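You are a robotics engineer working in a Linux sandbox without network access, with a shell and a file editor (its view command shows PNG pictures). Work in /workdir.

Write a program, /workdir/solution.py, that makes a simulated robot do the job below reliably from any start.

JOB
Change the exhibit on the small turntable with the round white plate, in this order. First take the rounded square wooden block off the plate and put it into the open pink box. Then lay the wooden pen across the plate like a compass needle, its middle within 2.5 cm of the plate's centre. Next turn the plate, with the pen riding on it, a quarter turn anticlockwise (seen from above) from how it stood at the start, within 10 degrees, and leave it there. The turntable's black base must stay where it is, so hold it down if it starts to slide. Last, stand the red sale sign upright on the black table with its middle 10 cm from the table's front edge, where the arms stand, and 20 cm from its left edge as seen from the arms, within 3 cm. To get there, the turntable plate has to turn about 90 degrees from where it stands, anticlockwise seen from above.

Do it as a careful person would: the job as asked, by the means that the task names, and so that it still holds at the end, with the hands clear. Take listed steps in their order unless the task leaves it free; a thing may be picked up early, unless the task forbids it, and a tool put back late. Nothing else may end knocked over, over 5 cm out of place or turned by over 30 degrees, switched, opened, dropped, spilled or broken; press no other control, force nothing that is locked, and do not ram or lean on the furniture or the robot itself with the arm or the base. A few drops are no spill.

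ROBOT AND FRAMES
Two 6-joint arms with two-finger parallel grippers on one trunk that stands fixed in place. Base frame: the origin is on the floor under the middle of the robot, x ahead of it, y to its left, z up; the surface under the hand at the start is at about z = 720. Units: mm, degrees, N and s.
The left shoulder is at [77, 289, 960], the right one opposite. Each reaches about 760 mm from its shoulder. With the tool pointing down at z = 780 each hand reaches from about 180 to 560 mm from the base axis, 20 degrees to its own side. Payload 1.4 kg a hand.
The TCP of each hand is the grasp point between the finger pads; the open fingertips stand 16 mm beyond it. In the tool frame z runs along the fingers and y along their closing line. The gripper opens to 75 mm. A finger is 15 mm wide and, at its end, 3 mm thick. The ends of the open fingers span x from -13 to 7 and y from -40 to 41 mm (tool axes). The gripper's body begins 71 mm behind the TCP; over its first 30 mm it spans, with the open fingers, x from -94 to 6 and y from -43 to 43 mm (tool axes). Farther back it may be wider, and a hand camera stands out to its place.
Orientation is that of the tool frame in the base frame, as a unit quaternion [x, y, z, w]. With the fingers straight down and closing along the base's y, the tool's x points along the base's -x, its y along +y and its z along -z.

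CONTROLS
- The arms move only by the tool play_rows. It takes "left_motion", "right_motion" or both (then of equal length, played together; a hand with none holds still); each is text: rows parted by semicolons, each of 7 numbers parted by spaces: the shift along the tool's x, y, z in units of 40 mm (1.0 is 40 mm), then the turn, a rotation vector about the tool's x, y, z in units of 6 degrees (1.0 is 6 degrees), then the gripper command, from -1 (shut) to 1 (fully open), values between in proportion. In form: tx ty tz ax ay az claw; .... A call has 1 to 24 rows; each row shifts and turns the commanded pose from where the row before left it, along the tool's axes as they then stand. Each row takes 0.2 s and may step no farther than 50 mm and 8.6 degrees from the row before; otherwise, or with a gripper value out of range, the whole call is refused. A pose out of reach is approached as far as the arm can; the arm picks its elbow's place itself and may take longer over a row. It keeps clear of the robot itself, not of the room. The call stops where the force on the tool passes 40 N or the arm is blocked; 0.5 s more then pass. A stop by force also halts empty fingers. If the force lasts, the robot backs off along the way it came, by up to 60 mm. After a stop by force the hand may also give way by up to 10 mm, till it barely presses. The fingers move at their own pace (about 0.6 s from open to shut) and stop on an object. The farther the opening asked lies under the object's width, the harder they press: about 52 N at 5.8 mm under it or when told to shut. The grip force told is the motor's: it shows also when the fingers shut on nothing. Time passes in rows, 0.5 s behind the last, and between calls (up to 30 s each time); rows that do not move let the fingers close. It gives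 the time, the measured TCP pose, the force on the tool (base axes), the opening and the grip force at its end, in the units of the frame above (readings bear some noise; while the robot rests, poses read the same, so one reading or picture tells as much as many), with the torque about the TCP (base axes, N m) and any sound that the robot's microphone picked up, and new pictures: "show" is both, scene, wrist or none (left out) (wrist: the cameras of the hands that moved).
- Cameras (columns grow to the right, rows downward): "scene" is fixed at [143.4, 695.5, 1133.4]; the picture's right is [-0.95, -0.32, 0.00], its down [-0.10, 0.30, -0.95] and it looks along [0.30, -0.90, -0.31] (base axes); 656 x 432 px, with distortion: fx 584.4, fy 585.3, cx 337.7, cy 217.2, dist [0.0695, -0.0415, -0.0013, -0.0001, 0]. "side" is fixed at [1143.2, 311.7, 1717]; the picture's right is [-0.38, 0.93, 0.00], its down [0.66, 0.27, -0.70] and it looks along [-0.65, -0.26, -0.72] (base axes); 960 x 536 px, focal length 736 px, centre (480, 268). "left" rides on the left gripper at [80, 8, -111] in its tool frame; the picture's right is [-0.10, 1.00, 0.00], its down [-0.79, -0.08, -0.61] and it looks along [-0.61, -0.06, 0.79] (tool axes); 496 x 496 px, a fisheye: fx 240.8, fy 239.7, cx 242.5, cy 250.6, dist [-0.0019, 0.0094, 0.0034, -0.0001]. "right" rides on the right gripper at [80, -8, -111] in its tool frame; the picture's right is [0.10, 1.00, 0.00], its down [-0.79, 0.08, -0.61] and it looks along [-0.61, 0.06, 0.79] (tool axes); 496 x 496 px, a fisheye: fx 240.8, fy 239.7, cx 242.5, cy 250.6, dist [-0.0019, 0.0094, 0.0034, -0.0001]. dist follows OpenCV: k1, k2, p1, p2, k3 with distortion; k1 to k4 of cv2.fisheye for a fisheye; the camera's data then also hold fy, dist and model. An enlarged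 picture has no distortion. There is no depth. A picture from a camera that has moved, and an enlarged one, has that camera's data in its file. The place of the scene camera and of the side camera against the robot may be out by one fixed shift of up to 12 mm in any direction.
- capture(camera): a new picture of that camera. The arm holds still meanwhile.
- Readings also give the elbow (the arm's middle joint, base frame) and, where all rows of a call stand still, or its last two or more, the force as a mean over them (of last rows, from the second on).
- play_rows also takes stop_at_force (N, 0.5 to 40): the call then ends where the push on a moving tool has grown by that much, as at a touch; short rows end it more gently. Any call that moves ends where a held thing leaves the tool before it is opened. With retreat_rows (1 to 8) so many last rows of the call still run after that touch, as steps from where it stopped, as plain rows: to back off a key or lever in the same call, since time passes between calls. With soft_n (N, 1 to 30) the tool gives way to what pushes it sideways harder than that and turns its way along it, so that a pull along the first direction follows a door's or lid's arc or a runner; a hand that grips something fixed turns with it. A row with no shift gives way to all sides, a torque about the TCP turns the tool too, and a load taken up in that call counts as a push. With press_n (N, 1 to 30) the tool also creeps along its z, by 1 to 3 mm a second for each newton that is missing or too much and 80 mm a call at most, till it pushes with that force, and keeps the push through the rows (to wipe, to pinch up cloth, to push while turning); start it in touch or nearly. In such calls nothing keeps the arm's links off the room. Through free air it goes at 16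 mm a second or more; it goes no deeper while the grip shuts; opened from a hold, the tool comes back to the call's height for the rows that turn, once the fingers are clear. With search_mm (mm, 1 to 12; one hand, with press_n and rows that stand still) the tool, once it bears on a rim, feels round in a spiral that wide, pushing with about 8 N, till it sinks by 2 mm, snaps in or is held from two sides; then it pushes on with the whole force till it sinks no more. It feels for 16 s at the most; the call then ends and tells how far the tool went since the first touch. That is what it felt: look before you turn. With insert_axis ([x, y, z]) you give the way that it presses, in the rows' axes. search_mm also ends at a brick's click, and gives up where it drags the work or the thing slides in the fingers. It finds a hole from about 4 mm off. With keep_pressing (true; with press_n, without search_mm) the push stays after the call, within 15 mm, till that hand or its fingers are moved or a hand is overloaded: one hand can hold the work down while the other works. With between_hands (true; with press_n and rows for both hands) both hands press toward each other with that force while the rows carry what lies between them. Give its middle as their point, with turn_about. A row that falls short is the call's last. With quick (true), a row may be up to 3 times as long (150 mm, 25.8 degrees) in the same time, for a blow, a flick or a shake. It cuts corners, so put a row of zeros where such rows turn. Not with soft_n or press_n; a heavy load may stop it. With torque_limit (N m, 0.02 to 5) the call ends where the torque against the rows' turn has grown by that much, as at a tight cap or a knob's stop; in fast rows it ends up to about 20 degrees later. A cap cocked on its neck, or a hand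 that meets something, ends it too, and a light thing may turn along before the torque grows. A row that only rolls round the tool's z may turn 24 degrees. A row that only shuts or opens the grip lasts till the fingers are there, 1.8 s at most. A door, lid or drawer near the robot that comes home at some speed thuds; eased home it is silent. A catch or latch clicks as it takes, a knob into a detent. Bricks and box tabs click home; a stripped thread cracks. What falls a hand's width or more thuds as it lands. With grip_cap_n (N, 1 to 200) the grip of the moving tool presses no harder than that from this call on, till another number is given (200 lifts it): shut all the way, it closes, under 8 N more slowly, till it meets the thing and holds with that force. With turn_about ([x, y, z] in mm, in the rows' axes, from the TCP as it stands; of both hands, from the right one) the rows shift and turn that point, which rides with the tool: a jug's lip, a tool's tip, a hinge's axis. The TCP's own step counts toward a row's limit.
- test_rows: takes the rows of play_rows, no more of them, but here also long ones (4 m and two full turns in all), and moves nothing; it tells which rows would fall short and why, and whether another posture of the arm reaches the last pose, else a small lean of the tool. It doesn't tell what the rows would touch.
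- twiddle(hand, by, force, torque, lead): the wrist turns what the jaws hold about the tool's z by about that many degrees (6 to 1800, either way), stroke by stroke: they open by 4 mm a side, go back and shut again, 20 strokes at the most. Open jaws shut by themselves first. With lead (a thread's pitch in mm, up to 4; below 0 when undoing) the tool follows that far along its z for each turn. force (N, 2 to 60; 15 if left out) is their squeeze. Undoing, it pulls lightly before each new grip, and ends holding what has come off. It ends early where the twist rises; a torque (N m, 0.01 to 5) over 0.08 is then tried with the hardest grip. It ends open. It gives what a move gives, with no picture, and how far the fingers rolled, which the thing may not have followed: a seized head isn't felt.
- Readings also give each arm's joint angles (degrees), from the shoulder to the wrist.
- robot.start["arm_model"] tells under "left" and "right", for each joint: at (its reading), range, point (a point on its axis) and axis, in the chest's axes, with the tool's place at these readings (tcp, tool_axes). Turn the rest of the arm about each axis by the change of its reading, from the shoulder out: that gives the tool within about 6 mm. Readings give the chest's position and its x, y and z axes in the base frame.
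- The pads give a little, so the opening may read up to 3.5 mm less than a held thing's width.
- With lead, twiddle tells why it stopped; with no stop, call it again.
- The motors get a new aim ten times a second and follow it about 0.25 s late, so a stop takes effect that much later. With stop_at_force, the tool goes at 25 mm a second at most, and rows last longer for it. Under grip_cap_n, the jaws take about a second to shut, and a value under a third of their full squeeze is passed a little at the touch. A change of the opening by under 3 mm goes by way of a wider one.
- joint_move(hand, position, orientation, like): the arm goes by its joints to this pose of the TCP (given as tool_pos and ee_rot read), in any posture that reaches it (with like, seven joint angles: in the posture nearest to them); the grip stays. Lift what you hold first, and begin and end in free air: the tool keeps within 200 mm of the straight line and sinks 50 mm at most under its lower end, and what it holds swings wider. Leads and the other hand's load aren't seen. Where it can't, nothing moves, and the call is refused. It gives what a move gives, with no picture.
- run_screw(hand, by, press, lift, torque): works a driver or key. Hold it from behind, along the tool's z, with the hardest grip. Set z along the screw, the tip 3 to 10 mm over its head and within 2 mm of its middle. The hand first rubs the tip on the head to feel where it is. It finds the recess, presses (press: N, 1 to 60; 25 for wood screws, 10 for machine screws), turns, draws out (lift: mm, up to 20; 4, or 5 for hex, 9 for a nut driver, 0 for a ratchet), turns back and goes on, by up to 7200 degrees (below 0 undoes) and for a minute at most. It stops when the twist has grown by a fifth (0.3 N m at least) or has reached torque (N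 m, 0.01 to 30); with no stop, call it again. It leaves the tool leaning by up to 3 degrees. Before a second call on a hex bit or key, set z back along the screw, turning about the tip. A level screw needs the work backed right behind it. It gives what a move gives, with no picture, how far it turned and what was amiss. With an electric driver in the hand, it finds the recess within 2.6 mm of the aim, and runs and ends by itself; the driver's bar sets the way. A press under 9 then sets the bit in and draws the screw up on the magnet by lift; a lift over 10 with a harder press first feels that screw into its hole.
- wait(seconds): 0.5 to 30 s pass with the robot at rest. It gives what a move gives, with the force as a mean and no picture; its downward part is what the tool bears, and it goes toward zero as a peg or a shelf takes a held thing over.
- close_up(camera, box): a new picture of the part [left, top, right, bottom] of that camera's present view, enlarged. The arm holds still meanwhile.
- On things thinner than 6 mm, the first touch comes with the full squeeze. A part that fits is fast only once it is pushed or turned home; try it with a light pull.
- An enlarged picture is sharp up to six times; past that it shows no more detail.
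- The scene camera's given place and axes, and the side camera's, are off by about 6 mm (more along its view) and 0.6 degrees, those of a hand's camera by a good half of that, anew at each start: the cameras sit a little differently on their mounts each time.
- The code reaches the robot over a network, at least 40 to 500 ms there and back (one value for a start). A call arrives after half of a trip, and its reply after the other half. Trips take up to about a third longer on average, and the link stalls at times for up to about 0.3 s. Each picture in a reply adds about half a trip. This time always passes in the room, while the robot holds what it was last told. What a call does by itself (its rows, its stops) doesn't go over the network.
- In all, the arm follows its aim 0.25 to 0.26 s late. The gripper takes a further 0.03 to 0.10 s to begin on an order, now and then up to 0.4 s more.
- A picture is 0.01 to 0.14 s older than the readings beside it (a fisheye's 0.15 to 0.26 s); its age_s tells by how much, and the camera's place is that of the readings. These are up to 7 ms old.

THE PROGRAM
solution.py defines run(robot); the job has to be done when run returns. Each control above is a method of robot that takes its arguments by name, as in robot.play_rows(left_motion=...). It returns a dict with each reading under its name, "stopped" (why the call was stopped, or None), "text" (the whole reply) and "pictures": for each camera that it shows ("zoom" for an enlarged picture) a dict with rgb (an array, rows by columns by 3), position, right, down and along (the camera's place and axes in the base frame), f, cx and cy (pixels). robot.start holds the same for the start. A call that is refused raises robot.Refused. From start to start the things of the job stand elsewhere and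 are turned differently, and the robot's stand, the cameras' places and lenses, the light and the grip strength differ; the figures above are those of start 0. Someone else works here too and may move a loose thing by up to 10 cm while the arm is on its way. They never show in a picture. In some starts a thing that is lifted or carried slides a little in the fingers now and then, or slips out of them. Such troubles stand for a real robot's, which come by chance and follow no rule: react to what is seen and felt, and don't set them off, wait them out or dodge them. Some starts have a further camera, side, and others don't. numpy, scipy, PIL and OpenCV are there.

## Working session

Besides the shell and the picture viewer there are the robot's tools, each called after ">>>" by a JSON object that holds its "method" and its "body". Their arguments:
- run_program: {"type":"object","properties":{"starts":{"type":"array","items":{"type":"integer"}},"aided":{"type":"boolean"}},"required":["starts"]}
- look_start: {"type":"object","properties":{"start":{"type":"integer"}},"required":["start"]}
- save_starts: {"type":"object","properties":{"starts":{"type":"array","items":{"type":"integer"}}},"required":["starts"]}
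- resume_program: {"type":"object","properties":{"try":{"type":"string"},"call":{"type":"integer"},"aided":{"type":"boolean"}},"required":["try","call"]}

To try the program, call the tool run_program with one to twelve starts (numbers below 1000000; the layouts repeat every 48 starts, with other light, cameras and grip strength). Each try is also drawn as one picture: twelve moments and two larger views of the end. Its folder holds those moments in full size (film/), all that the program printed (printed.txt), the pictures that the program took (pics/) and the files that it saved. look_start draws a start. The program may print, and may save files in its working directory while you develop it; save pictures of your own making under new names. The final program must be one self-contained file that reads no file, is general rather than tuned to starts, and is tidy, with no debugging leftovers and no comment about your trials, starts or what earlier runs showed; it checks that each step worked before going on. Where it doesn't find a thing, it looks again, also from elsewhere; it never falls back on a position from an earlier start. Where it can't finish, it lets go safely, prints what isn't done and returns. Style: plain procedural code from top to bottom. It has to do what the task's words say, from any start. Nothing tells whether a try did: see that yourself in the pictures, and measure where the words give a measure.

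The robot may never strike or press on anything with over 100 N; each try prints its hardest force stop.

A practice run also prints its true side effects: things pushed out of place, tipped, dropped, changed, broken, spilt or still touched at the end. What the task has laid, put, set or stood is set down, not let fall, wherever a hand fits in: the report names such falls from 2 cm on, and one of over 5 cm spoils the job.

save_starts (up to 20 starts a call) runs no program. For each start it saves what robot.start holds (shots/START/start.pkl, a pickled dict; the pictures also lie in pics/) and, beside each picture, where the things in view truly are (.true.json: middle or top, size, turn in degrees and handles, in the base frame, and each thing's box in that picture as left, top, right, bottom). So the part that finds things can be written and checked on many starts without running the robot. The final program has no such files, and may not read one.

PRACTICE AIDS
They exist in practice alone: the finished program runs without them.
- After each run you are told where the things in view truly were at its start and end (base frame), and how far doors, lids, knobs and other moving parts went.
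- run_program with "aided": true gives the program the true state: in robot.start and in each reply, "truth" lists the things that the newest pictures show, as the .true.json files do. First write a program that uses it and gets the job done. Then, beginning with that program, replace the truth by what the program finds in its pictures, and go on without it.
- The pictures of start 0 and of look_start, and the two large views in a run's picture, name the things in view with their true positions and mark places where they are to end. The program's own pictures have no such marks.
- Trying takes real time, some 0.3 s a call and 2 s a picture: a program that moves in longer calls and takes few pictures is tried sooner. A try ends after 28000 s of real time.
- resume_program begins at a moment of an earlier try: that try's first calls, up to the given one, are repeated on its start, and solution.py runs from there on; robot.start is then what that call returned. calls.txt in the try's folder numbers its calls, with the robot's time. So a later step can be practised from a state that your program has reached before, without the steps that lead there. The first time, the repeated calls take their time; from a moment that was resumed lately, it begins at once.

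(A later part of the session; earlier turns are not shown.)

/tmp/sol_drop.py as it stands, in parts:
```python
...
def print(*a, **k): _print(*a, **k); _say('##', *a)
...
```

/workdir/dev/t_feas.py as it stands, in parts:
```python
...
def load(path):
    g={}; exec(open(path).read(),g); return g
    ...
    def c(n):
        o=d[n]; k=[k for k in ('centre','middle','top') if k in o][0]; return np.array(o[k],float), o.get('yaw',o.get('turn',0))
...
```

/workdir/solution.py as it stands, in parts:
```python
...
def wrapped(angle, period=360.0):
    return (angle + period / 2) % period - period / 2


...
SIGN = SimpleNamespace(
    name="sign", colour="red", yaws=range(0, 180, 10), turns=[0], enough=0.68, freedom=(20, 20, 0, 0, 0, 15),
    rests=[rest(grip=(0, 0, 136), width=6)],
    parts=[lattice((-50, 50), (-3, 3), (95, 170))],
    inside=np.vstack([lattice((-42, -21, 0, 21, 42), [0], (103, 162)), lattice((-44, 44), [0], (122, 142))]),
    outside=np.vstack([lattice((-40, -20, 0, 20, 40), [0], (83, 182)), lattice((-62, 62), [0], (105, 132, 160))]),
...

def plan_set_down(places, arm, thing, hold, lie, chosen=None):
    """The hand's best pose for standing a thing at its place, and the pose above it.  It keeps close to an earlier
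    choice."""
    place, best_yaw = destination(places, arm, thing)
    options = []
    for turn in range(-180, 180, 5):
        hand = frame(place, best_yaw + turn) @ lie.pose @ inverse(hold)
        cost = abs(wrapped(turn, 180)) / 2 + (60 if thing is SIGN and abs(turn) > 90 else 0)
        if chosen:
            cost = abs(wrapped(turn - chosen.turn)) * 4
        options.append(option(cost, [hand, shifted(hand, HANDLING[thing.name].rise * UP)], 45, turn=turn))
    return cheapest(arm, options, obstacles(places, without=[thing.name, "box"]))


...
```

>>> {"method": "run_program", "body": {"starts": [1032,1033,1034,1035,1036,1037,1038,1039,1040,1041,1042,1043], "aided": false}}

```text
start 1032: the program ran to its end; ended at 236 s after 127 calls; force stops 0; side effects: none; picture: runs/041_start1032/film.png
truly, at the start (base frame, mm): wooden soap bar middle [480.0, -60.0, 782.0], turned -90.0 degrees; gift box top [469.0, -330.0, 724.0], turned -95.0 degrees; wooden pen middle [501.0, 107.0, 741.0], turned 0.0 degrees; show turntable top top [480.0, -50.0, 762.0], turned -90.0 degrees; turntable plate middle [480.0, -50.0, 758.0], turned to 0.0 degrees (shut 0.0, open 360.0); sale sign middle [714.0, 182.0, 805.0], turned -90.0 degrees; display table front strip top [405.0, -300.0, 720.0], turned -90.0 degrees; show turntable middle [461.0, -50.0, 736.0], turned -90.0 degrees; turntable key middle [368.0, -50.0, 745.0], slid to -0.0 (shut 0.0, open 3.0); gift box middle [469.0, -330.0, 746.0], turned -95.0 degrees
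truly, at the end (base frame, mm): wooden soap bar middle [468.0, -331.0, 743.0], turned 176.0 degrees; gift box top [469.0, -330.0, 724.0], turned -95.0 degrees; wooden pen middle [477.0, -52.0, 783.0], turned 47.0 degrees; show turntable top top [480.0, -50.0, 762.0], turned -2.0 degrees; turntable plate middle [480.0, -50.0, 758.0], turned to 88.2 degrees (shut 0.0, open 360.0); sale sign middle [357.0, 161.0, 805.0], turned 99.0 degrees; display table front strip top [405.0, -300.0, 720.0], turned -90.0 degrees; show turntable middle [461.0, -50.0, 736.0], turned -90.0 degrees; gift box middle [469.0, -330.0, 746.0], turned -95.0 degrees; turntable key middle [368.0, -50.0, 745.0], slid to -0.0 (shut 0.0, open 3.0); near case latch middle [733.0, -324.0, 888.0], turned to 176.0 degrees (shut 0.0, open 176.0)
truly, parts that move: turntable plate turns from 0 (shut) to 360 (open) degrees: 0 at the start, -2.5 to 88.2 on the way, 88.2 at the end; turntable key slides from 0 (shut) to 3 (open) mm: -0 at the start, -0 to -0 on the way, -0 at the end; near case latch turns from 0 (shut) to 176 (open) degrees: 176 at the start, 176 to 176 on the way, 176 at the end; near stay arm turns from -4 (shut) to 175 (open) degrees: -0 at the start, -0 to -0 on the way, -0 at the end
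done

start 1033: the program ran to its end; ended at 253 s after 140 calls; force stops 0; side effects: none; picture: runs/041_start1033/film.png
truly, at the start (base frame, mm): wooden soap bar middle [480.0, -110.0, 782.0], turned -90.0 degrees; gift box top [422.0, -349.0, 724.0], turned 12.0 degrees; wooden pen middle [428.0, 61.0, 741.0], turned 0.0 degrees; show turntable top top [480.0, -100.0, 762.0], turned -90.0 degrees; turntable plate middle [480.0, -100.0, 758.0], turned to 0.0 degrees (shut 0.0, open 360.0); sale sign middle [646.0, 127.0, 805.0], turned -90.0 degrees; display table front strip top [405.0, -350.0, 720.0], turned -90.0 degrees; show turntable middle [461.0, -100.0, 736.0], turned -90.0 degrees; turntable key middle [368.0, -100.0, 745.0], slid to -0.0 (shut 0.0, open 3.0); gift box middle [422.0, -349.0, 746.0], turned 12.0 degrees; near stay arm middle [588.0, -744.0, 982.0], turned to -0.0 degrees (shut -4.0, open 175.0)
truly, at the end (base frame, mm): wooden soap bar middle [418.0, -349.0, 743.0], turned 175.0 degrees; gift box top [422.0, -349.0, 724.0], turned 12.0 degrees; wooden pen middle [476.0, -104.0, 783.0], turned 49.0 degrees; show turntable top top [480.0, -100.0, 762.0], turned 0.0 degrees; turntable plate middle [480.0, -100.0, 758.0], turned to 90.2 degrees (shut 0.0, open 360.0); sale sign middle [357.0, 119.0, 805.0], turned -89.0 degrees; display table front strip top [405.0, -350.0, 720.0], turned -90.0 degrees; show turntable middle [461.0, -100.0, 736.0], turned -90.0 degrees; gift box middle [422.0, -349.0, 746.0], turned 12.0 degrees; turntable key middle [368.0, -100.0, 745.0], slid to -0.0 (shut 0.0, open 3.0); near case latch middle [733.0, -374.0, 888.0], turned to 176.0 degrees (shut 0.0, open 176.0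)
truly, parts that move: turntable plate turns from 0 (shut) to 360 (open) degrees: 0 at the start, -5 to 90.2 on the way, 90.2 at the end; turntable key slides from 0 (shut) to 3 (open) mm: -0 at the start, -0 to -0 on the way, -0 at the end; near stay arm turns from -4 (shut) to 175 (open) degrees: -0 at the start, -0 to -0 on the way, -0 at the end; near case latch turns from 0 (shut) to 176 (open) degrees: 176 at the start, 176 to 176 on the way, 176 at the end
done

start 1034: the program ran to its end; ended at 305 s after 177 calls; force stops 0; side effects: none; picture: runs/041_start1034/film.png
truly, at the start (base frame, mm): wooden soap bar middle [430.0, -110.0, 782.0], turned -90.0 degrees; gift box top [333.0, -340.0, 724.0], turned 159.0 degrees; wooden pen middle [316.0, 102.0, 741.0], turned 0.0 degrees; show turntable top top [430.0, -100.0, 762.0], turned -90.0 degrees; turntable plate middle [430.0, -100.0, 758.0], turned to 0.0 degrees (shut 0.0, open 360.0); sale sign middle [641.0, -66.0, 805.0], turned -90.0 degrees; display table front strip top [355.0, -350.0, 720.0], turned -90.0 degrees; show turntable middle [411.0, -100.0, 736.0], turned -90.0 degrees; gift box middle [333.0, -340.0, 746.0], turned 159.0 degrees; turntable key middle [318.0, -100.0, 745.0], slid to -0.0 (shut 0.0, open 3.0); near case latch middle [683.0, -374.0, 888.0], turned to 176.0 degrees (shut 0.0, open 176.0)
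truly, at the end (base frame, mm): wooden soap bar middle [332.0, -340.0, 743.0], turned 177.0 degrees; gift box top [333.0, -340.0, 724.0], turned 159.0 degrees; wooden pen middle [433.0, -97.0, 783.0], turned -137.0 degrees; show turntable top top [430.0, -100.0, 762.0], turned 0.0 degrees; turntable plate middle [430.0, -100.0, 758.0], turned to 89.6 degrees (shut 0.0, open 360.0); sale sign middle [312.0, 124.0, 805.0], turned -89.0 degrees; display table front strip top [355.0, -350.0, 720.0], turned -90.0 degrees; show turntable middle [411.0, -100.0, 736.0], turned -90.0 degrees; gift box middle [333.0, -340.0, 746.0], turned 159.0 degrees; turntable key middle [318.0, -100.0, 745.0], slid to -0.0 (shut 0.0, open 3.0); near case latch middle [683.0, -374.0, 888.0], turned to 176.0 degrees (shut 0.0, open 176.0)
truly, parts that move: turntable plate turns from 0 (shut) to 360 (open) degrees: 0 at the start, -1.9 to 89.6 on the way, 89.6 at the end; turntable key slides from 0 (shut) to 3 (open) mm: -0 at the start, -0 to -0 on the way, -0 at the end; near case latch turns from 0 (shut) to 176 (open) degrees: 176 at the start, 176 to 176 on the way, 176 at the end
setback: the sign isn't at its place
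done

start 1035: the program ran to its end; ended at 208 s after 128 calls; force stops 0; side effects: none; picture: runs/041_start1035/film.png
truly, at the start (base frame, mm): wooden soap bar middle [430.0, -110.0, 782.0], turned -90.0 degrees; gift box top [384.0, -413.0, 724.0], turned 11.0 degrees; wooden pen middle [335.0, 159.0, 741.0], turned 0.0 degrees; show turntable top top [430.0, -100.0, 762.0], turned -90.0 degrees; turntable plate middle [430.0, -100.0, 758.0], turned to 0.0 degrees (shut 0.0, open 360.0); sale sign middle [596.0, 77.0, 805.0], turned -90.0 degrees; display table front strip top [355.0, -350.0, 720.0], turned -90.0 degrees; show turntable middle [411.0, -100.0, 736.0], turned -90.0 degrees; turntable key middle [318.0, -100.0, 745.0], slid to -0.0 (shut 0.0, open 3.0); gift box middle [384.0, -413.0, 746.0], turned 11.0 degrees; near case latch middle [683.0, -374.0, 888.0], turned to 176.0 degrees (shut 0.0, open 176.0)
truly, at the end (base frame, mm): wooden soap bar middle [380.0, -413.0, 743.0], turned 170.0 degrees; gift box top [384.0, -413.0, 724.0], turned 11.0 degrees; wooden pen middle [430.0, -103.0, 783.0], turned 47.0 degrees; show turntable top top [430.0, -100.0, 762.0], turned 0.0 degrees; turntable plate middle [430.0, -100.0, 758.0], turned to 90.4 degrees (shut 0.0, open 360.0); sale sign middle [314.0, 125.0, 805.0], turned -90.0 degrees; display table front strip top [355.0, -350.0, 720.0], turned -90.0 degrees; show turntable middle [411.0, -100.0, 736.0], turned -90.0 degrees; gift box middle [384.0, -413.0, 746.0], turned 11.0 degrees; turntable key middle [318.0, -100.0, 745.0], slid to -0.0 (shut 0.0, open 3.0); near case latch middle [683.0, -374.0, 888.0], turned to 176.0 degrees (shut 0.0, open 176.0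)
truly, parts that move: turntable plate turns from 0 (shut) to 360 (open) degrees: 0 at the start, -6.6 to 90.4 on the way, 90.4 at the end; turntable key slides from 0 (shut) to 3 (open) mm: -0 at the start, -0 to -0 on the way, -0 at the end; near case latch turns from 0 (shut) to 176 (open) degrees: 176 at the start, 176 to 176 on the way, 176 at the end; near stay arm turns from -4 (shut) to 175 (open) degrees: -0 at the start, -0 to -0 on the way, -0 at the end
done

start 1036: the program ran to its end; ended at 263 s after 153 calls; force stops 0; side effects: none; picture: runs/041_start1036/film.png
truly, at the start (base frame, mm): wooden soap bar middle [430.0, -60.0, 782.0], turned -90.0 degrees; gift box top [377.0, -385.0, 724.0], turned -157.0 degrees; wooden pen middle [351.0, 219.0, 741.0], turned 0.0 degrees; show turntable top top [430.0, -50.0, 762.0], turned -90.0 degrees; turntable plate middle [430.0, -50.0, 758.0], turned to 0.0 degrees (shut 0.0, open 360.0); sale sign middle [677.0, 73.0, 805.0], turned -90.0 degrees; display table front strip top [355.0, -300.0, 720.0], turned -90.0 degrees; show turntable middle [411.0, -50.0, 736.0], turned -90.0 degrees; turntable key middle [318.0, -50.0, 745.0], slid to -0.0 (shut 0.0, open 3.0); gift box middle [377.0, -385.0, 746.0], turned -157.0 degrees; near case latch middle [683.0, -324.0, 888.0], turned to 176.0 degrees (shut 0.0, open 176.0)
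truly, at the end (base frame, mm): wooden soap bar middle [372.0, -386.0, 743.0], turned 173.0 degrees; gift box top [377.0, -385.0, 724.0], turned -157.0 degrees; wooden pen middle [428.0, -54.0, 783.0], turned 55.0 degrees; show turntable top top [430.0, -50.0, 762.0], turned -1.0 degrees; turntable plate middle [430.0, -50.0, 758.0], turned to 89.3 degrees (shut 0.0, open 360.0); sale sign middle [312.0, 177.0, 805.0], turned -90.0 degrees; display table front strip top [355.0, -300.0, 720.0], turned -90.0 degrees; show turntable middle [411.0, -50.0, 736.0], turned -90.0 degrees; gift box middle [377.0, -385.0, 746.0], turned -157.0 degrees; turntable key middle [318.0, -50.0, 745.0], slid to -0.0 (shut 0.0, open 3.0); near case latch middle [683.0, -324.0, 888.0], turned to 176.0 degrees (shut 0.0, open 176.0); near stay arm middle [538.0, -694.0, 982.0], turned to -0.0 degrees (shut -4.0, open 175.0)
truly, parts that move: turntable plate turns from 0 (shut) to 360 (open) degrees: 0 at the start, -4.5 to 89.3 on the way, 89.3 at the end; turntable key slides from 0 (shut) to 3 (open) mm: -0 at the start, -0 to -0 on the way, -0 at the end; near case latch turns from 0 (shut) to 176 (open) degrees: 176 at the start, 176 to 176 on the way, 176 at the end; near stay arm turns from -4 (shut) to 175 (open) degrees: -0 at the start, -0 to -0 on the way, -0 at the end
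setback: the sign isn't at its place
done

start 1037: the program ran to its end; ended at 236 s after 138 calls; force stops 0; side effects: none; picture: runs/041_start1037/film.png
truly, at the start (base frame, mm): wooden soap bar middle [430.0, -60.0, 782.0], turned -90.0 degrees; gift box top [289.0, -309.0, 724.0], turned 83.0 degrees; wooden pen middle [335.0, 176.0, 741.0], turned 0.0 degrees; show turntable top top [430.0, -50.0, 762.0], turned -90.0 degrees; turntable plate middle [430.0, -50.0, 758.0], turned to 0.0 degrees (shut 0.0, open 360.0); sale sign middle [541.0, 104.0, 805.0], turned -90.0 degrees; display table front strip top [355.0, -300.0, 720.0], turned -90.0 degrees; show turntable middle [411.0, -50.0, 736.0], turned -90.0 degrees; turntable key middle [318.0, -50.0, 745.0], slid to -0.0 (shut 0.0, open 3.0); gift box middle [289.0, -309.0, 746.0], turned 83.0 degrees; near case latch middle [683.0, -324.0, 888.0], turned to 176.0 degrees (shut 0.0, open 176.0)
truly, at the end (base frame, mm): wooden soap bar middle [288.0, -314.0, 743.0], turned -118.0 degrees; gift box top [289.0, -309.0, 724.0], turned 83.0 degrees; wooden pen middle [432.0, -49.0, 783.0], turned 39.0 degrees; show turntable top top [430.0, -50.0, 762.0], turned -2.0 degrees; turntable plate middle [430.0, -50.0, 758.0], turned to 88.0 degrees (shut 0.0, open 360.0); sale sign middle [309.0, 179.0, 805.0], turned -89.0 degrees; display table front strip top [355.0, -300.0, 720.0], turned -90.0 degrees; show turntable middle [411.0, -50.0, 736.0], turned -90.0 degrees; gift box middle [289.0, -309.0, 746.0], turned 83.0 degrees; turntable key middle [318.0, -50.0, 745.0], slid to -0.0 (shut 0.0, open 3.0); near case latch middle [683.0, -324.0, 888.0], turned to 176.0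 degrees (shut 0.0, open 176.0); near stay arm middle [538.0, -694.0, 982.0], turned to -0.0 degrees (shut -4.0, open 175.0)
truly, parts that move: turntable plate turns from 0 (shut) to 360 (open) degrees: 0 at the start, -1.2 to 88 on the way, 88 at the end; turntable key slides from 0 (shut) to 3 (open) mm: -0 at the start, -0 to -0 on the way, -0 at the end; near case latch turns from 0 (shut) to 176 (open) degrees: 176 at the start, 176 to 176 on the way, 176 at the end; near stay arm turns from -4 (shut) to 175 (open) degrees: -0 at the start, -0 to -0 on the way, -0 at the end
done

start 1038: the program ran to its end; ended at 208 s after 130 calls; force stops 0; side effects: none; picture: runs/041_start1038/film.png
truly, at the start (base frame, mm): wooden soap bar middle [430.0, -110.0, 782.0], turned -90.0 degrees; gift box top [371.0, -366.0, 724.0], turned -60.0 degrees; wooden pen middle [371.0, 40.0, 741.0], turned 0.0 degrees; show turntable top top [430.0, -100.0, 762.0], turned -90.0 degrees; turntable plate middle [430.0, -100.0, 758.0], turned to 0.0 degrees (shut 0.0, open 360.0); sale sign middle [585.0, -17.0, 805.0], turned -90.0 degrees; display table front strip top [355.0, -350.0, 720.0], turned -90.0 degrees; show turntable middle [411.0, -100.0, 736.0], turned -90.0 degrees; turntable key middle [318.0, -100.0, 745.0], slid to -0.0 (shut 0.0, open 3.0); gift box middle [371.0, -366.0, 746.0], turned -60.0 degrees; near case latch middle [683.0, -374.0, 888.0], turned to 176.0 degrees (shut 0.0, open 176.0)
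truly, at the end (base frame, mm): wooden soap bar middle [368.0, -366.0, 743.0], turned 170.0 degrees; gift box top [371.0, -366.0, 724.0], turned -60.0 degrees; wooden pen middle [430.0, -101.0, 783.0], turned 39.0 degrees; show turntable top top [430.0, -100.0, 762.0], turned -1.0 degrees; turntable plate middle [430.0, -100.0, 758.0], turned to 88.8 degrees (shut 0.0, open 360.0); sale sign middle [306.0, 135.0, 805.0], turned -89.0 degrees; display table front strip top [355.0, -350.0, 720.0], turned -90.0 degrees; show turntable middle [411.0, -100.0, 736.0], turned -90.0 degrees; gift box middle [371.0, -366.0, 746.0], turned -60.0 degrees; turntable key middle [318.0, -100.0, 745.0], slid to -0.0 (shut 0.0, open 3.0); near case latch middle [683.0, -374.0, 888.0], turned to 176.0 degrees (shut 0.0, open 176.0)
truly, parts that move: turntable plate turns from 0 (shut) to 360 (open) degrees: 0 at the start, -6.4 to 88.8 on the way, 88.8 at the end; turntable key slides from 0 (shut) to 3 (open) mm: -0 at the start, -0 to -0 on the way, -0 at the end; near case latch turns from 0 (shut) to 176 (open) degrees: 176 at the start, 176 to 176 on the way, 176 at the end; near stay arm turns from -4 (shut) to 175 (open) degrees: -0 at the start, -0 to -0 on the way, -0 at the end
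done

start 1039: the program ran to its end; ended at 238 s after 133 calls; force stops 0; side effects: none; picture: runs/041_start1039/film.png
truly, at the start (base frame, mm): wooden soap bar middle [430.0, -60.0, 782.0], turned -90.0 degrees; gift box top [327.0, -398.0, 724.0], turned -111.0 degrees; wooden pen middle [463.0, 119.0, 741.0], turned 0.0 degrees; show turntable top top [430.0, -50.0, 762.0], turned -90.0 degrees; turntable plate middle [430.0, -50.0, 758.0], turned to 0.0 degrees (shut 0.0, open 360.0); sale sign middle [718.0, -37.0, 805.0], turned -90.0 degrees; display table front strip top [355.0, -300.0, 720.0], turned -90.0 degrees; show turntable middle [411.0, -50.0, 736.0], turned -90.0 degrees; turntable key middle [318.0, -50.0, 745.0], slid to -0.0 (shut 0.0, open 3.0); gift box middle [327.0, -398.0, 746.0], turned -111.0 degrees; near case latch middle [683.0, -324.0, 888.0], turned to 176.0 degrees (shut 0.0, open 176.0)
truly, at the end (base frame, mm): wooden soap bar middle [325.0, -400.0, 743.0], turned -149.0 degrees; gift box top [327.0, -398.0, 724.0], turned -111.0 degrees; wooden pen middle [428.0, -53.0, 783.0], turned 46.0 degrees; show turntable top top [430.0, -50.0, 762.0], turned 2.0 degrees; turntable plate middle [430.0, -50.0, 758.0], turned to 91.5 degrees (shut 0.0, open 360.0); sale sign middle [318.0, 155.0, 805.0], turned -85.0 degrees; display table front strip top [355.0, -300.0, 720.0], turned -90.0 degrees; show turntable middle [411.0, -50.0, 736.0], turned -90.0 degrees; gift box middle [327.0, -398.0, 746.0], turned -111.0 degrees; turntable key middle [318.0, -50.0, 745.0], slid to -0.0 (shut 0.0, open 3.0); near case latch middle [683.0, -324.0, 888.0], turned to 176.0 degrees (shut 0.0, open 176.0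); near stay arm middle [538.0, -694.0, 982.0], turned to -0.0 degrees (shut -4.0, open 175.0)
truly, parts that move: turntable plate turns from 0 (shut) to 360 (open) degrees: 0 at the start, -3.1 to 91.5 on the way, 91.5 at the end; turntable key slides from 0 (shut) to 3 (open) mm: -0 at the start, -0 to -0 on the way, -0 at the end; near case latch turns from 0 (shut) to 176 (open) degrees: 176 at the start, 176 to 176 on the way, 176 at the end; near stay arm turns from -4 (shut) to 175 (open) degrees: -0 at the start, -0 to -0 on the way, -0 at the end
done

start 1040: the program ran to its end; ended at 220 s after 127 calls; force stops 0; side effects: none; picture: runs/041_start1040/film.png
truly, at the start (base frame, mm): wooden soap bar middle [430.0, -10.0, 782.0], turned -90.0 degrees; gift box top [394.0, -272.0, 724.0], turned -80.0 degrees; wooden pen middle [446.0, 240.0, 741.0], turned 0.0 degrees; show turntable top top [430.0, 0.0, 762.0], turned -90.0 degrees; turntable plate middle [430.0, 0.0, 758.0], turned to 0.0 degrees (shut 0.0, open 360.0); sale sign middle [646.0, 147.0, 805.0], turned -90.0 degrees; display table front strip top [355.0, -250.0, 720.0], turned -90.0 degrees; show turntable middle [411.0, 0.0, 736.0], turned -90.0 degrees; near stay arm middle [538.0, -644.0, 982.0], turned to -0.0 degrees (shut -4.0, open 175.0); turntable key middle [318.0, 0.0, 745.0], slid to -0.0 (shut 0.0, open 3.0); gift box middle [394.0, -272.0, 746.0], turned -80.0 degrees; wooden perfume bottle middle [656.0, -604.0, 928.0], turned 92.0 degrees; near stay link middle [541.0, -766.0, 1077.0], turned to -0.0 degrees (shut 0.0, open 178.0); large wooden spanner middle [737.0, -468.0, 931.0], turned 1.0 degrees; near case latch middle [683.0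, -274.0, 888.0], turned to 176.0 degrees (shut 0.0, open 176.0); wooden screwdriver middle [726.0, -395.0, 925.0], turned 180.0 degrees
truly, at the end (base frame, mm): wooden soap bar middle [392.0, -274.0, 743.0], turned -177.0 degrees; gift box top [394.0, -272.0, 724.0], turned -80.0 degrees; wooden pen middle [427.0, -1.0, 783.0], turned 48.0 degrees; show turntable top top [430.0, 0.0, 762.0], turned 0.0 degrees; turntable plate middle [430.0, 0.0, 758.0], turned to 90.2 degrees (shut 0.0, open 360.0); sale sign middle [308.0, 227.0, 805.0], turned -89.0 degrees; display table front strip top [355.0, -250.0, 720.0], turned -90.0 degrees; show turntable middle [411.0, 0.0, 736.0], turned -90.0 degrees; gift box middle [394.0, -272.0, 746.0], turned -80.0 degrees; turntable key middle [318.0, 0.0, 745.0], slid to -0.0 (shut 0.0, open 3.0); near stay arm middle [538.0, -644.0, 982.0], turned to -0.0 degrees (shut -4.0, open 175.0); wooden perfume bottle middle [656.0, -604.0, 928.0], turned 92.0 degrees; large wooden spanner middle [737.0, -468.0, 931.0], turned 1.0 degrees
truly, parts that move: turntable plate turns from 0 (shut) to 360 (open) degrees: 0 at the start, -0.6 to 90.2 on the way, 90.2 at the end; near stay arm turns from -4 (shut) to 175 (open) degrees: -0 at the start, -0 to -0 on the way, -0 at the end; turntable key slides from 0 (shut) to 3 (open) mm: -0 at the start, -0 to -0 on the way, -0 at the end; near stay link turns from 0 (shut) to 178 (open) degrees: -0 at the start, -0 to -0 on the way, -0 at the end; near case latch turns from 0 (shut) to 176 (open) degrees: 176 at the start, 176 to 176 on the way, 176 at the end
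done

start 1041: the program ran to its end; ended at 235 s after 134 calls; force stops 0; side effects: none; picture: runs/041_start1041/film.png
truly, at the start (base frame, mm): wooden soap bar middle [430.0, -60.0, 782.0], turned -90.0 degrees; gift box top [393.0, -312.0, 724.0], turned 43.0 degrees; wooden pen middle [313.0, 208.0, 741.0], turned 0.0 degrees; show turntable top top [430.0, -50.0, 762.0], turned -90.0 degrees; turntable plate middle [430.0, -50.0, 758.0], turned to 0.0 degrees (shut 0.0, open 360.0); sale sign middle [595.0, 18.0, 805.0], turned -90.0 degrees; display table front strip top [355.0, -300.0, 720.0], turned -90.0 degrees; show turntable middle [411.0, -50.0, 736.0], turned -90.0 degrees; turntable key middle [318.0, -50.0, 745.0], slid to -0.0 (shut 0.0, open 3.0); gift box middle [393.0, -312.0, 746.0], turned 43.0 degrees; near case latch middle [683.0, -324.0, 888.0], turned to 176.0 degrees (shut 0.0, open 176.0)
truly, at the end (base frame, mm): wooden soap bar middle [393.0, -313.0, 743.0], turned 178.0 degrees; gift box top [393.0, -312.0, 724.0], turned 43.0 degrees; wooden pen middle [431.0, -49.0, 783.0], turned 157.0 degrees; show turntable top top [430.0, -50.0, 762.0], turned -1.0 degrees; turntable plate middle [430.0, -50.0, 758.0], turned to 89.4 degrees (shut 0.0, open 360.0); sale sign middle [307.0, 165.0, 805.0], turned -88.0 degrees; display table front strip top [355.0, -300.0, 720.0], turned -90.0 degrees; show turntable middle [411.0, -50.0, 736.0], turned -90.0 degrees; gift box middle [393.0, -312.0, 746.0], turned 43.0 degrees; turntable key middle [318.0, -50.0, 745.0], slid to -0.0 (shut 0.0, open 3.0); near case latch middle [683.0, -324.0, 888.0], turned to 176.0 degrees (shut 0.0, open 176.0); near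 stay arm middle [538.0, -694.0, 982.0], turned to -0.0 degrees (shut -4.0, open 175.0)
truly, parts that move: turntable plate turns from 0 (shut) to 360 (open) degrees: 0 at the start, -9.9 to 90.3 on the way, 89.4 at the end; turntable key slides from 0 (shut) to 3 (open) mm: -0 at the start, -0 to -0 on the way, -0 at the end; near case latch turns from 0 (shut) to 176 (open) degrees: 176 at the start, 176 to 176 on the way, 176 at the end; near stay arm turns from -4 (shut) to 175 (open) degrees: -0 at the start, -0 to -0 on the way, -0 at the end
done

start 1042: the program ran to its end; ended at 176 s after 119 calls; force stops 0; side effects: none; picture: runs/041_start1042/film.png
truly, at the start (base frame, mm): wooden soap bar middle [480.0, -110.0, 782.0], turned -90.0 degrees; gift box top [425.0, -416.0, 724.0], turned -5.0 degrees; wooden pen middle [420.0, 29.0, 741.0], turned 0.0 degrees; show turntable top top [480.0, -100.0, 762.0], turned -90.0 degrees; turntable plate middle [480.0, -100.0, 758.0], turned to 0.0 degrees (shut 0.0, open 360.0); sale sign middle [661.0, 101.0, 805.0], turned -90.0 degrees; display table front strip top [405.0, -350.0, 720.0], turned -90.0 degrees; show turntable middle [461.0, -100.0, 736.0], turned -90.0 degrees; turntable key middle [368.0, -100.0, 745.0], slid to -0.0 (shut 0.0, open 3.0); gift box middle [425.0, -416.0, 746.0], turned -5.0 degrees
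truly, at the end (base frame, mm): wooden soap bar middle [423.0, -415.0, 743.0], turned 170.0 degrees; gift box top [425.0, -416.0, 724.0], turned -5.0 degrees; wooden pen middle [478.0, -103.0, 783.0], turned 55.0 degrees; show turntable top top [480.0, -100.0, 762.0], turned -2.0 degrees; turntable plate middle [480.0, -100.0, 758.0], turned to 88.0 degrees (shut 0.0, open 360.0); sale sign middle [360.0, 121.0, 805.0], turned -91.0 degrees; display table front strip top [405.0, -350.0, 720.0], turned -90.0 degrees; show turntable middle [461.0, -100.0, 736.0], turned -90.0 degrees; gift box middle [425.0, -416.0, 746.0], turned -5.0 degrees; turntable key middle [368.0, -100.0, 745.0], slid to -0.0 (shut 0.0, open 3.0); near case latch middle [733.0, -374.0, 888.0], turned to 176.0 degrees (shut 0.0, open 176.0)
truly, parts that move: turntable plate turns from 0 (shut) to 360 (open) degrees: 0 at the start, -2.9 to 88 on the way, 88 at the end; turntable key slides from 0 (shut) to 3 (open) mm: -0 at the start, -0 to -0 on the way, -0 at the end; near case latch turns from 0 (shut) to 176 (open) degrees: 176 at the start, 176 to 176 on the way, 176 at the end; near stay arm turns from -4 (shut) to 175 (open) degrees: -0 at the start, -0 to -0 on the way, -0 at the end
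done

start 1043: the program ran to its end; ended at 270 s after 163 calls; force stops 0; side effects: none; picture: runs/041_start1043/film.png
truly, at the start (base frame, mm): wooden soap bar middle [430.0, -60.0, 782.0], turned -90.0 degrees; gift box top [386.0, -402.0, 724.0], turned 98.0 degrees; wooden pen middle [320.0, 173.0, 741.0], turned 0.0 degrees; show turntable top top [430.0, -50.0, 762.0], turned -90.0 degrees; turntable plate middle [430.0, -50.0, 758.0], turned to 0.0 degrees (shut 0.0, open 360.0); sale sign middle [674.0, -43.0, 805.0], turned -90.0 degrees; display table front strip top [355.0, -300.0, 720.0], turned -90.0 degrees; show turntable middle [411.0, -50.0, 736.0], turned -90.0 degrees; turntable key middle [318.0, -50.0, 745.0], slid to -0.0 (shut 0.0, open 3.0); gift box middle [386.0, -402.0, 746.0], turned 98.0 degrees; near case latch middle [683.0, -324.0, 888.0], turned to 176.0 degrees (shut 0.0, open 176.0)
truly, at the end (base frame, mm): wooden soap bar middle [386.0, -402.0, 743.0], turned 170.0 degrees; gift box top [386.0, -402.0, 724.0], turned 98.0 degrees; wooden pen middle [425.0, -53.0, 783.0], turned 42.0 degrees; show turntable top top [430.0, -50.0, 762.0], turned 1.0 degrees; turntable plate middle [430.0, -50.0, 758.0], turned to 91.4 degrees (shut 0.0, open 360.0); sale sign middle [312.0, 169.0, 805.0], turned -90.0 degrees; display table front strip top [355.0, -300.0, 720.0], turned -90.0 degrees; show turntable middle [411.0, -50.0, 736.0], turned -90.0 degrees; gift box middle [386.0, -402.0, 746.0], turned 98.0 degrees; turntable key middle [318.0, -50.0, 745.0], slid to -0.0 (shut 0.0, open 3.0); near case latch middle [683.0, -324.0, 888.0], turned to 176.0 degrees (shut 0.0, open 176.0); near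 stay arm middle [538.0, -694.0, 982.0], turned to -0.0 degrees (shut -4.0, open 175.0)
truly, parts that move: turntable plate turns from 0 (shut) to 360 (open) degrees: 0 at the start, -4 to 91.4 on the way, 91.4 at the end; turntable key slides from 0 (shut) to 3 (open) mm: -0 at the start, -0 to -0 on the way, -0 at the end; near case latch turns from 0 (shut) to 176 (open) degrees: 176 at the start, 176 to 176 on the way, 176 at the end; near stay arm turns from -4 (shut) to 175 (open) degrees: -0 at the start, -0 to -0 on the way, -0 at the end
setback: the sign isn't at its place
done
```

View /workdir/runs/041_start1034/film.png

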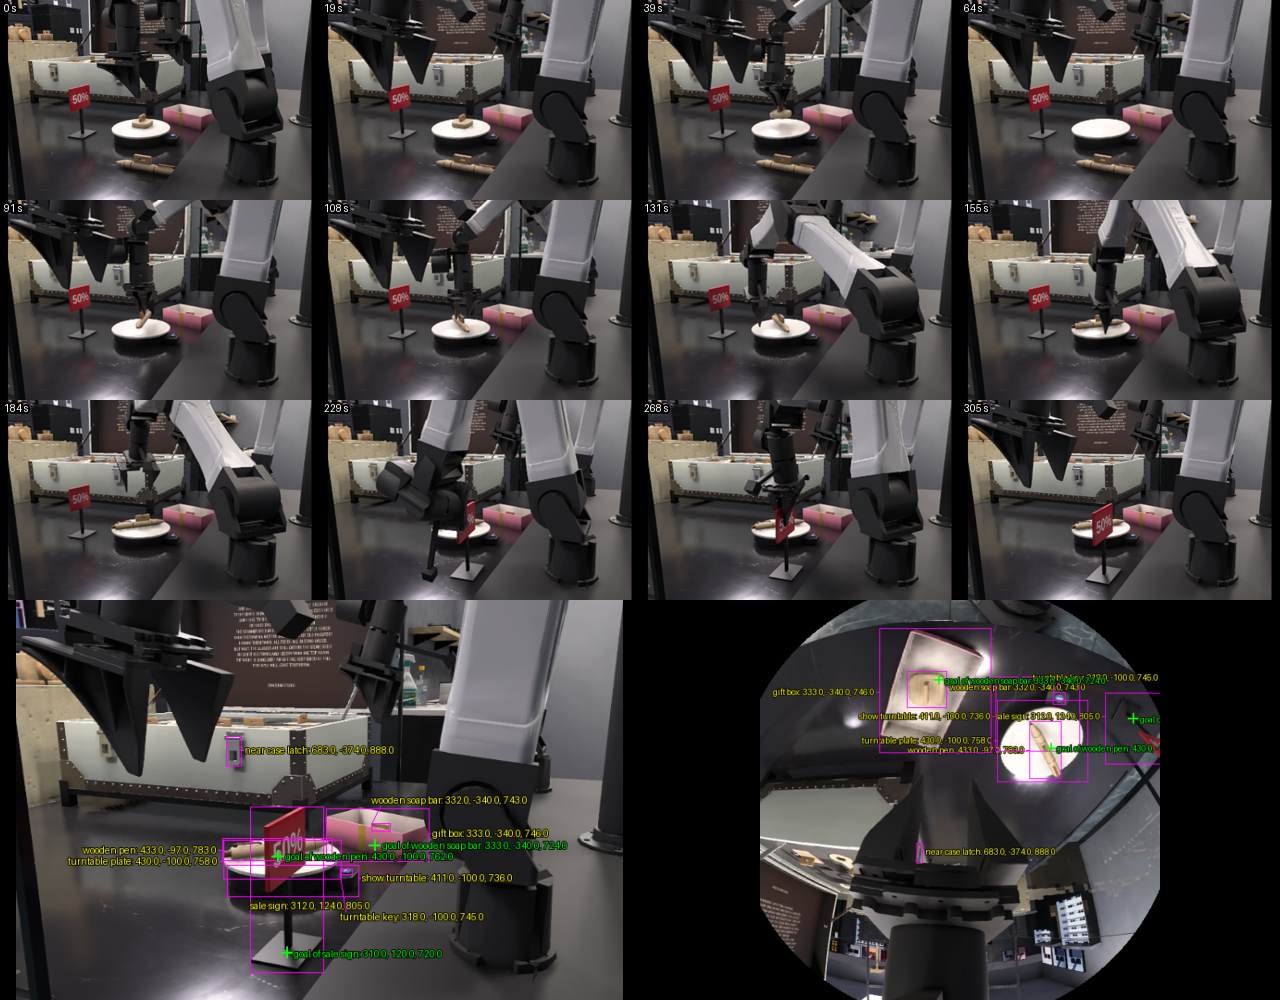

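View /workdir/runs/041_start1032/film.png

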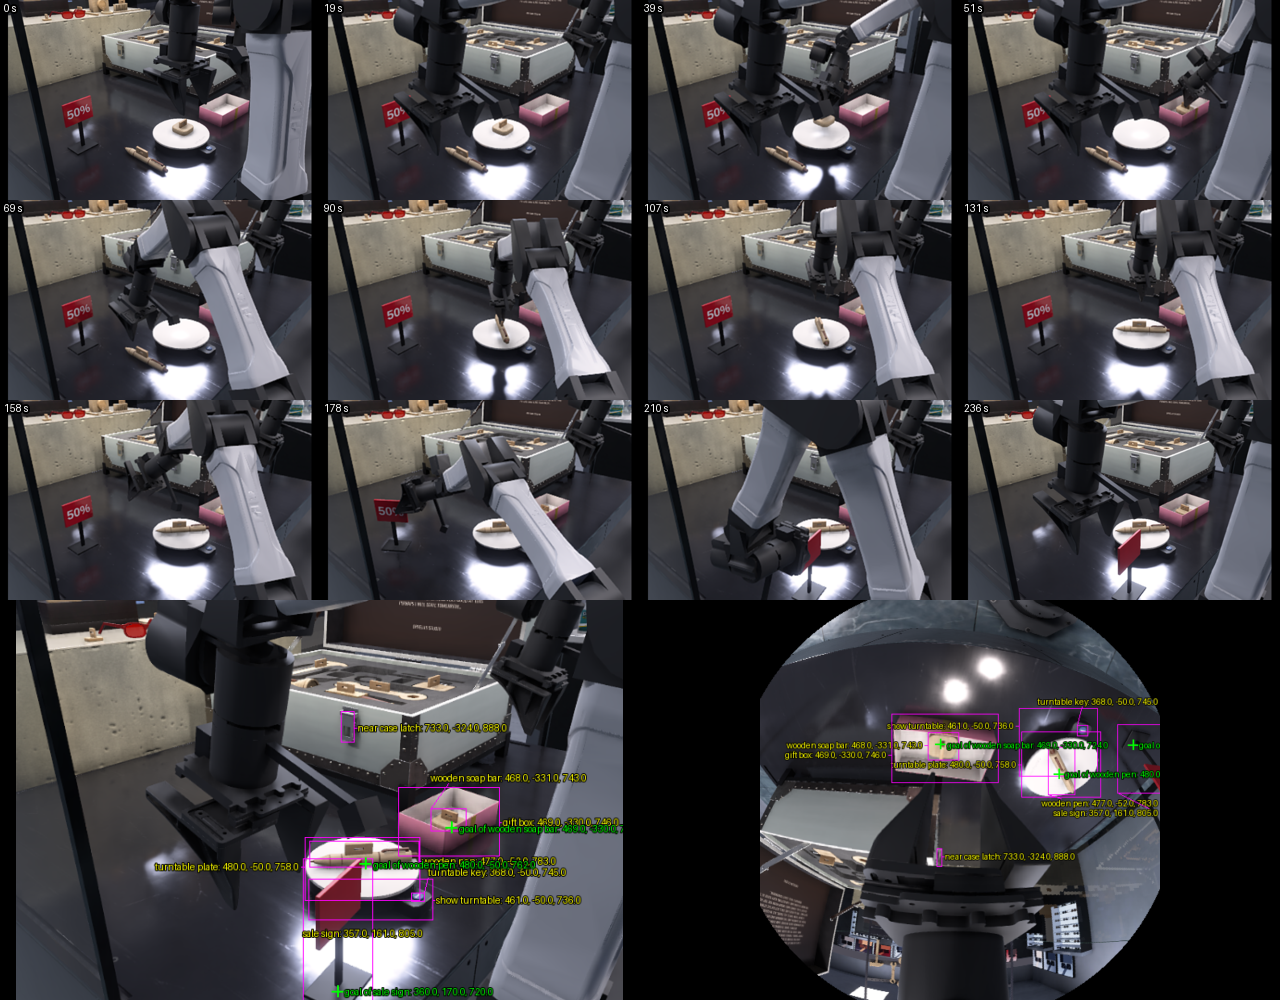

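```bash
cd /workdir && cat dev/res.py | head -40; python - <<'E'
import pickle,glob,os,re
n=0;fl=[]
for d in sorted(glob.glob('runs/03[0-9]_*')):
    p=d+'/log.pkl'
    if not os.path.exists(p): continue
    try: L=pickle.load(open(p,'rb'))
    except Exception as e: continue
    first=last=None
    for e in L:
        r=e[2] if len(e)>2 else {}
        for t in (r.get('truth') or []) if isinstance(r,dict) else []:
            if t['name']=='sale sign' and 'centre' in t:
                first=first or t; last=t
    if last and abs(last['centre'][0]-first['centre'][0])>50:
        n+=1
        if abs((last['yaw']+90+180)%360-180)>60: fl.append((d,first['centre'],last['centre'],last['yaw']))
print(n,len(fl))
for f in fl: print(f)
E
```

```text
# end results from the logs of aided runs
import pickle,glob,sys,os,numpy as np
for d in sorted(sum((glob.glob('/workdir/runs/'+p+'_*') for p in sys.argv[1:]),[])):
    st,L=pickle.load(open(d+'/log.pkl','rb')); T={}
    for r in [st]+[c[2] for c in L]:
        for t in r.get('truth',[]):
            if 'centre' in t: T[t['name']]=t
    pc=np.array([t for t in st['truth'] if t['name']=='turntable plate'][0]['centre'][:2])
    f=lambda n,o:np.linalg.norm(np.array(T[n]['centre'][:2])-o)
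    print(d[14:],'block z%.0f'%T['wooden soap bar']['centre'][2],'pen %.0f t%s'%(f('wooden pen',pc),T['wooden pen']['tilt']),'plate',T['turntable plate']['now'],'sign %.0f z%.0f'%(f('sale sign',pc+[-120,220]),T['sale sign']['centre'][2]))Traceback (most recent call last):
  File "<stdin>", line 10, in <module>
KeyError: 2
```

```bash
cd /workdir && python - <<'E'
import pickle,glob,os,re
n=0;fl=[]
for d in sorted(glob.glob('runs/0[23][0-9]_*')):
    p=d+'/log.pkl'
    if not os.path.exists(p): continue
    try: st,L=pickle.load(open(p,'rb'))
    except Exception as e: continue
    first=last=None
    for r in [st]+[c[2] for c in L]:
        for t in (r.get('truth') or []):
            if t['name']=='sale sign' and 'centre' in t:
                first=first or t; last=t
    if last and abs(last['centre'][0]-first['centre'][0])>50:
        n+=1
        if abs((last['yaw']+90+180)%360-180)>60: fl.append((d,int(re.sub(r'.*start(\d+).*',r'\1',d))%48,first['centre'],last['centre'],last['yaw']))
print(n,len(fl))
for f in fl: print(f)
E
cat dev/t_feas.py | head -40; ls shots | wc -l
```

```text
67 0
import json,glob,sys,pickle
from multiprocessing import Pool
def load(path):
    g={}; exec(open(path).read(),g); return g
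NEW,OLD=load('solution.py'),load('dev/final_v1.py')
import numpy as np
def one(s):
    d={}
    for f in glob.glob('shots/%d/pics/*.true.json'%s):
        t=json.load(open(f)); t=t if isinstance(t,list) else t.get('things',t)
        d.update({o['name']:o for o in t if isinstance(o,dict)})
    def c(n):
        o=d[n]; k=[k for k in ('centre','middle','top') if k in o][0]; return np.array(o[k],float), o.get('yaw',o.get('turn',0))
    start=pickle.load(open('shots/%d/start.pkl'%s,'rb')); out=[]
    rng=np.random.default_rng(s)
    for k in range(3):
      for G in OLD,NEW:
        fr=G['frame']; p=c('turntable plate')[0]; j=np.random.default_rng(s*10+k).normal(0,8 if k else 0,(4,2))
        places={'plate':fr((*p[:2],762)),'table':fr((p[0]-220+j[0,0],p[1]+420+j[0,1],720)),'box':fr((*(c('gift box')[0][:2]+j[1]),720),c('gift box')[1]),
          'block':fr((*c('wooden soap bar')[0][:2],762),90),'pen':fr((*(c('wooden pen')[0][:2]+j[2]),720),0),'sign':fr((*(c('sale sign')[0][:2]+j[3]),720),90)}
        arms={n:G['new_arm'](n,start) for n in('left','right')}
        r=[]
        for th,a in ('BLOCK','right'),('PEN','left'),('SIGN','left'):
            pl=G['plan_grasp'](places,arms[a],G[th]); r.append(pl and round(pl.cost))
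            if th=='BLOCK': places.pop('block')
        out.append(r)
    return s,out
if __name__=='__main__':
    with Pool(4) as P:
        for s,o in P.imap(one,range(48)):
            diff=any((a is None)!=(b is None) or (a is not None and abs(a-b)>8) for k in (0,2,4) for a,b in zip(o[k],o[k+1]))
            if diff or any(None in r for r in o): print(s,o,flush=True)
60
```

```bash
cd /workdir && cat > dev/t_flip.py <<'E'
import json,glob,sys,pickle
from multiprocessing import Pool
def load(src):
    g={}; exec(src,g); return g
S=open('solution.py').read()
A=load(S); B=load(S.replace('(60 if thing is SIGN and abs(turn) > 90','(200 if thing is SIGN and abs(turn) > 90'))
import numpy as np
def one(s):
    d={}
    for f in glob.glob('shots/%d/pics/*.true.json'%s):
        t=json.load(open(f)); t=t if isinstance(t,list) else t.get('things',t)
        d.update({o['name']:o for o in t if isinstance(o,dict)})
    def c(n):
        o=d[n]; k=[k for k in ('centre','middle','top') if k in o][0]; return np.array(o[k],float), o.get('yaw',o.get('turn',0))
    start=pickle.load(open('shots/%d/start.pkl'%s,'rb')); out=[]
    for k in range(3):
      r=[]
      for G in A,B:
        fr=G['frame']; p=c('turntable plate')[0]; j=np.random.default_rng(s*10+k).normal(0,8 if k else 0,(4,2))
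        places={'plate':fr((*p[:2],762)),'table':fr((p[0]-220+j[0,0],p[1]+420+j[0,1],720)),'box':fr((*(c('gift box')[0][:2]+j[1]),720),c('gift box')[1]),
          'pen':fr((*p[:2],762),45),'sign':fr((*(c('sale sign')[0][:2]+j[3]),720),90)}
        arm=G['new_arm']('left',start); SG=G['SIGN']
        pl=G['plan_grasp'](places,arm,SG)
        if not pl: r.append(None); continue
        dl=G['plan_set_down'](places,arm,SG,G['hold_in'](pl.end,places['sign']),SG.rests[0])
        r.append((round(pl.cost),round(G['heading'](pl.end[:3,1])-90),round(180-G['tilt_of'](pl.end)),dl and dl.turn, dl and round(dl.cost)))
      out.append(r)
    return s,c('sale sign')[0][:2],c('turntable plate')[0][:2],out
if __name__=='__main__':
    with Pool(4) as P:
        for s,a,b,o in P.imap(one,range(48)):
            if any(r[0] is None or r[0][3] is None or abs(r[0][3])>20 or r[0]!=r[1] for r in o): print(s,a,b,o,flush=True)
E
time python dev/t_flip.py
```

```text
9 [714. 154.] [430.  50.] [[(98, -55, 70, 25, 12), (98, -55, 70, 25, 12)], [(100, -50, 65, 25, 12), (100, -50, 65, 25, 12)], [(101, -45, 60, 20, 10), (101, -45, 60, 20, 10)]]
14 [668. 180.] [430. -50.] [[(122, -35, 40, 0, 0), (122, -35, 40, 0, 0)], [(127, -35, 45, 0, 0), (127, -35, 45, 0, 0)], [(157, 40, 60, -180, 60), (180, -35, 40, 0, 0)]]
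24 [714. 182.] [480. -50.] [[(140, 35, 75, -50, 28), (140, 35, 75, -50, 28)], [(126, -35, 60, 0, 0), (126, -35, 60, 0, 0)], [(163, 35, 75, -55, 46), (163, 35, 75, -55, 46)]]
44 [738. 226.] [480.   0.] [[(145, 35, 75, -45, 27), (145, 35, 75, -45, 27)], [(165, 35, 75, -45, 25), (165, 35, 75, -45, 25)], [(138, 35, 75, -45, 26), (138, 35, 75, -45, 26)]]
real	1m52.072s
user	3m38.138s
sys	0m0.380s
```

```bash
cd /workdir && cat > dev/t_flip2.py <<'E'
import pickle,numpy as np
from multiprocessing import Pool
S=open('solution.py').read()
old='cost = abs(wrapped(turn, 180)) / 2 + (60 if thing is SIGN and abs(turn) > 90 else 0)'
assert old in S
G={}; exec(S.replace(old,'cost = abs(wrapped(turn, 360 if thing is SIGN else 180)) / 2'),G)
start=pickle.load(open('shots/0/start.pkl','rb'))
def one(a):
    p,yaw=a; fr=G['frame']; out=[]
    for it in range(3):
        places={'plate':fr((*p,762)),'table':fr((p[0]-220,p[1]+420,720)),'box':fr((p[0]-50,p[1]-280,720),20),
          'pen':fr((*p,762),45),'sign':fr((p[0]-120,p[1]+220,720),yaw)}
        arm=G['new_arm']('left',start); SG=G['SIGN']
        pl=G['plan_grasp'](places,arm,SG)
        dl=G['plan_set_down'](places,arm,SG,G['hold_in'](pl.end,places['sign']),SG.rests[0])
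        out.append((round(pl.cost),round(G['heading'](pl.end[:3,1])-90),round(180-G['tilt_of'](pl.end)),dl.turn,round(dl.cost)))
        yaw=90+dl.turn
        if abs(dl.turn)<=20: break
    return a,out
if __name__=='__main__':
    with Pool(4) as P:
        for r in P.imap(one,[(p,y) for p in [(430,-100),(430,-50),(430,0),(430,50),(480,-100),(480,-50),(480,0)] for y in (-90,-80,-100)]): print(r,flush=True)
E
time python dev/t_flip2.py
```

```text
(((430, -100), -90), [(28, -90, 15, -25, 12), (16, -115, 15, 0, 0)])
(((430, -100), -80), [(28, -80, 15, -25, 12), (16, -115, 15, 0, 0)])
(((430, -100), -100), [(28, -100, 15, -25, 12), (16, -115, 15, 0, 0)])
(((430, -50), -90), [(23, -90, 15, -15, 8)])
(((430, -50), -80), [(23, -80, 15, -15, 8)])
(((430, -50), -100), [(23, -100, 15, -15, 8)])
(((430, 0), -90), [(18, -90, 15, -5, 2)])
(((430, 0), -80), [(18, -80, 15, -5, 2)])
(((430, 0), -100), [(18, -100, 15, -5, 2)])
(((430, 50), -90), [(16, -90, 15, 0, 0)])
(((430, 50), -80), [(16, -80, 15, 0, 0)])
(((430, 50), -100), [(16, 80, 15, 0, 0)])
(((480, -100), -90), [(26, -90, 15, -20, 10)])
(((480, -100), -80), [(26, -80, 15, -20, 10)])
(((480, -100), -100), [(26, -100, 15, -20, 10)])
(((480, -50), -90), [(21, -90, 15, -10, 5)])
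(((480, -50), -80), [(21, -80, 15, -10, 5)])
(((480, -50), -100), [(21, -100, 15, -10, 5)])
(((480, 0), -90), [(18, -90, 15, 0, 2)])
(((480, 0), -80), [(18, -80, 15, 0, 2)])
(((480, 0), -100), [(17, 80, 15, 0, 0)])
real	0m8.162s
user	0m15.589s
sys	0m0.136s
```

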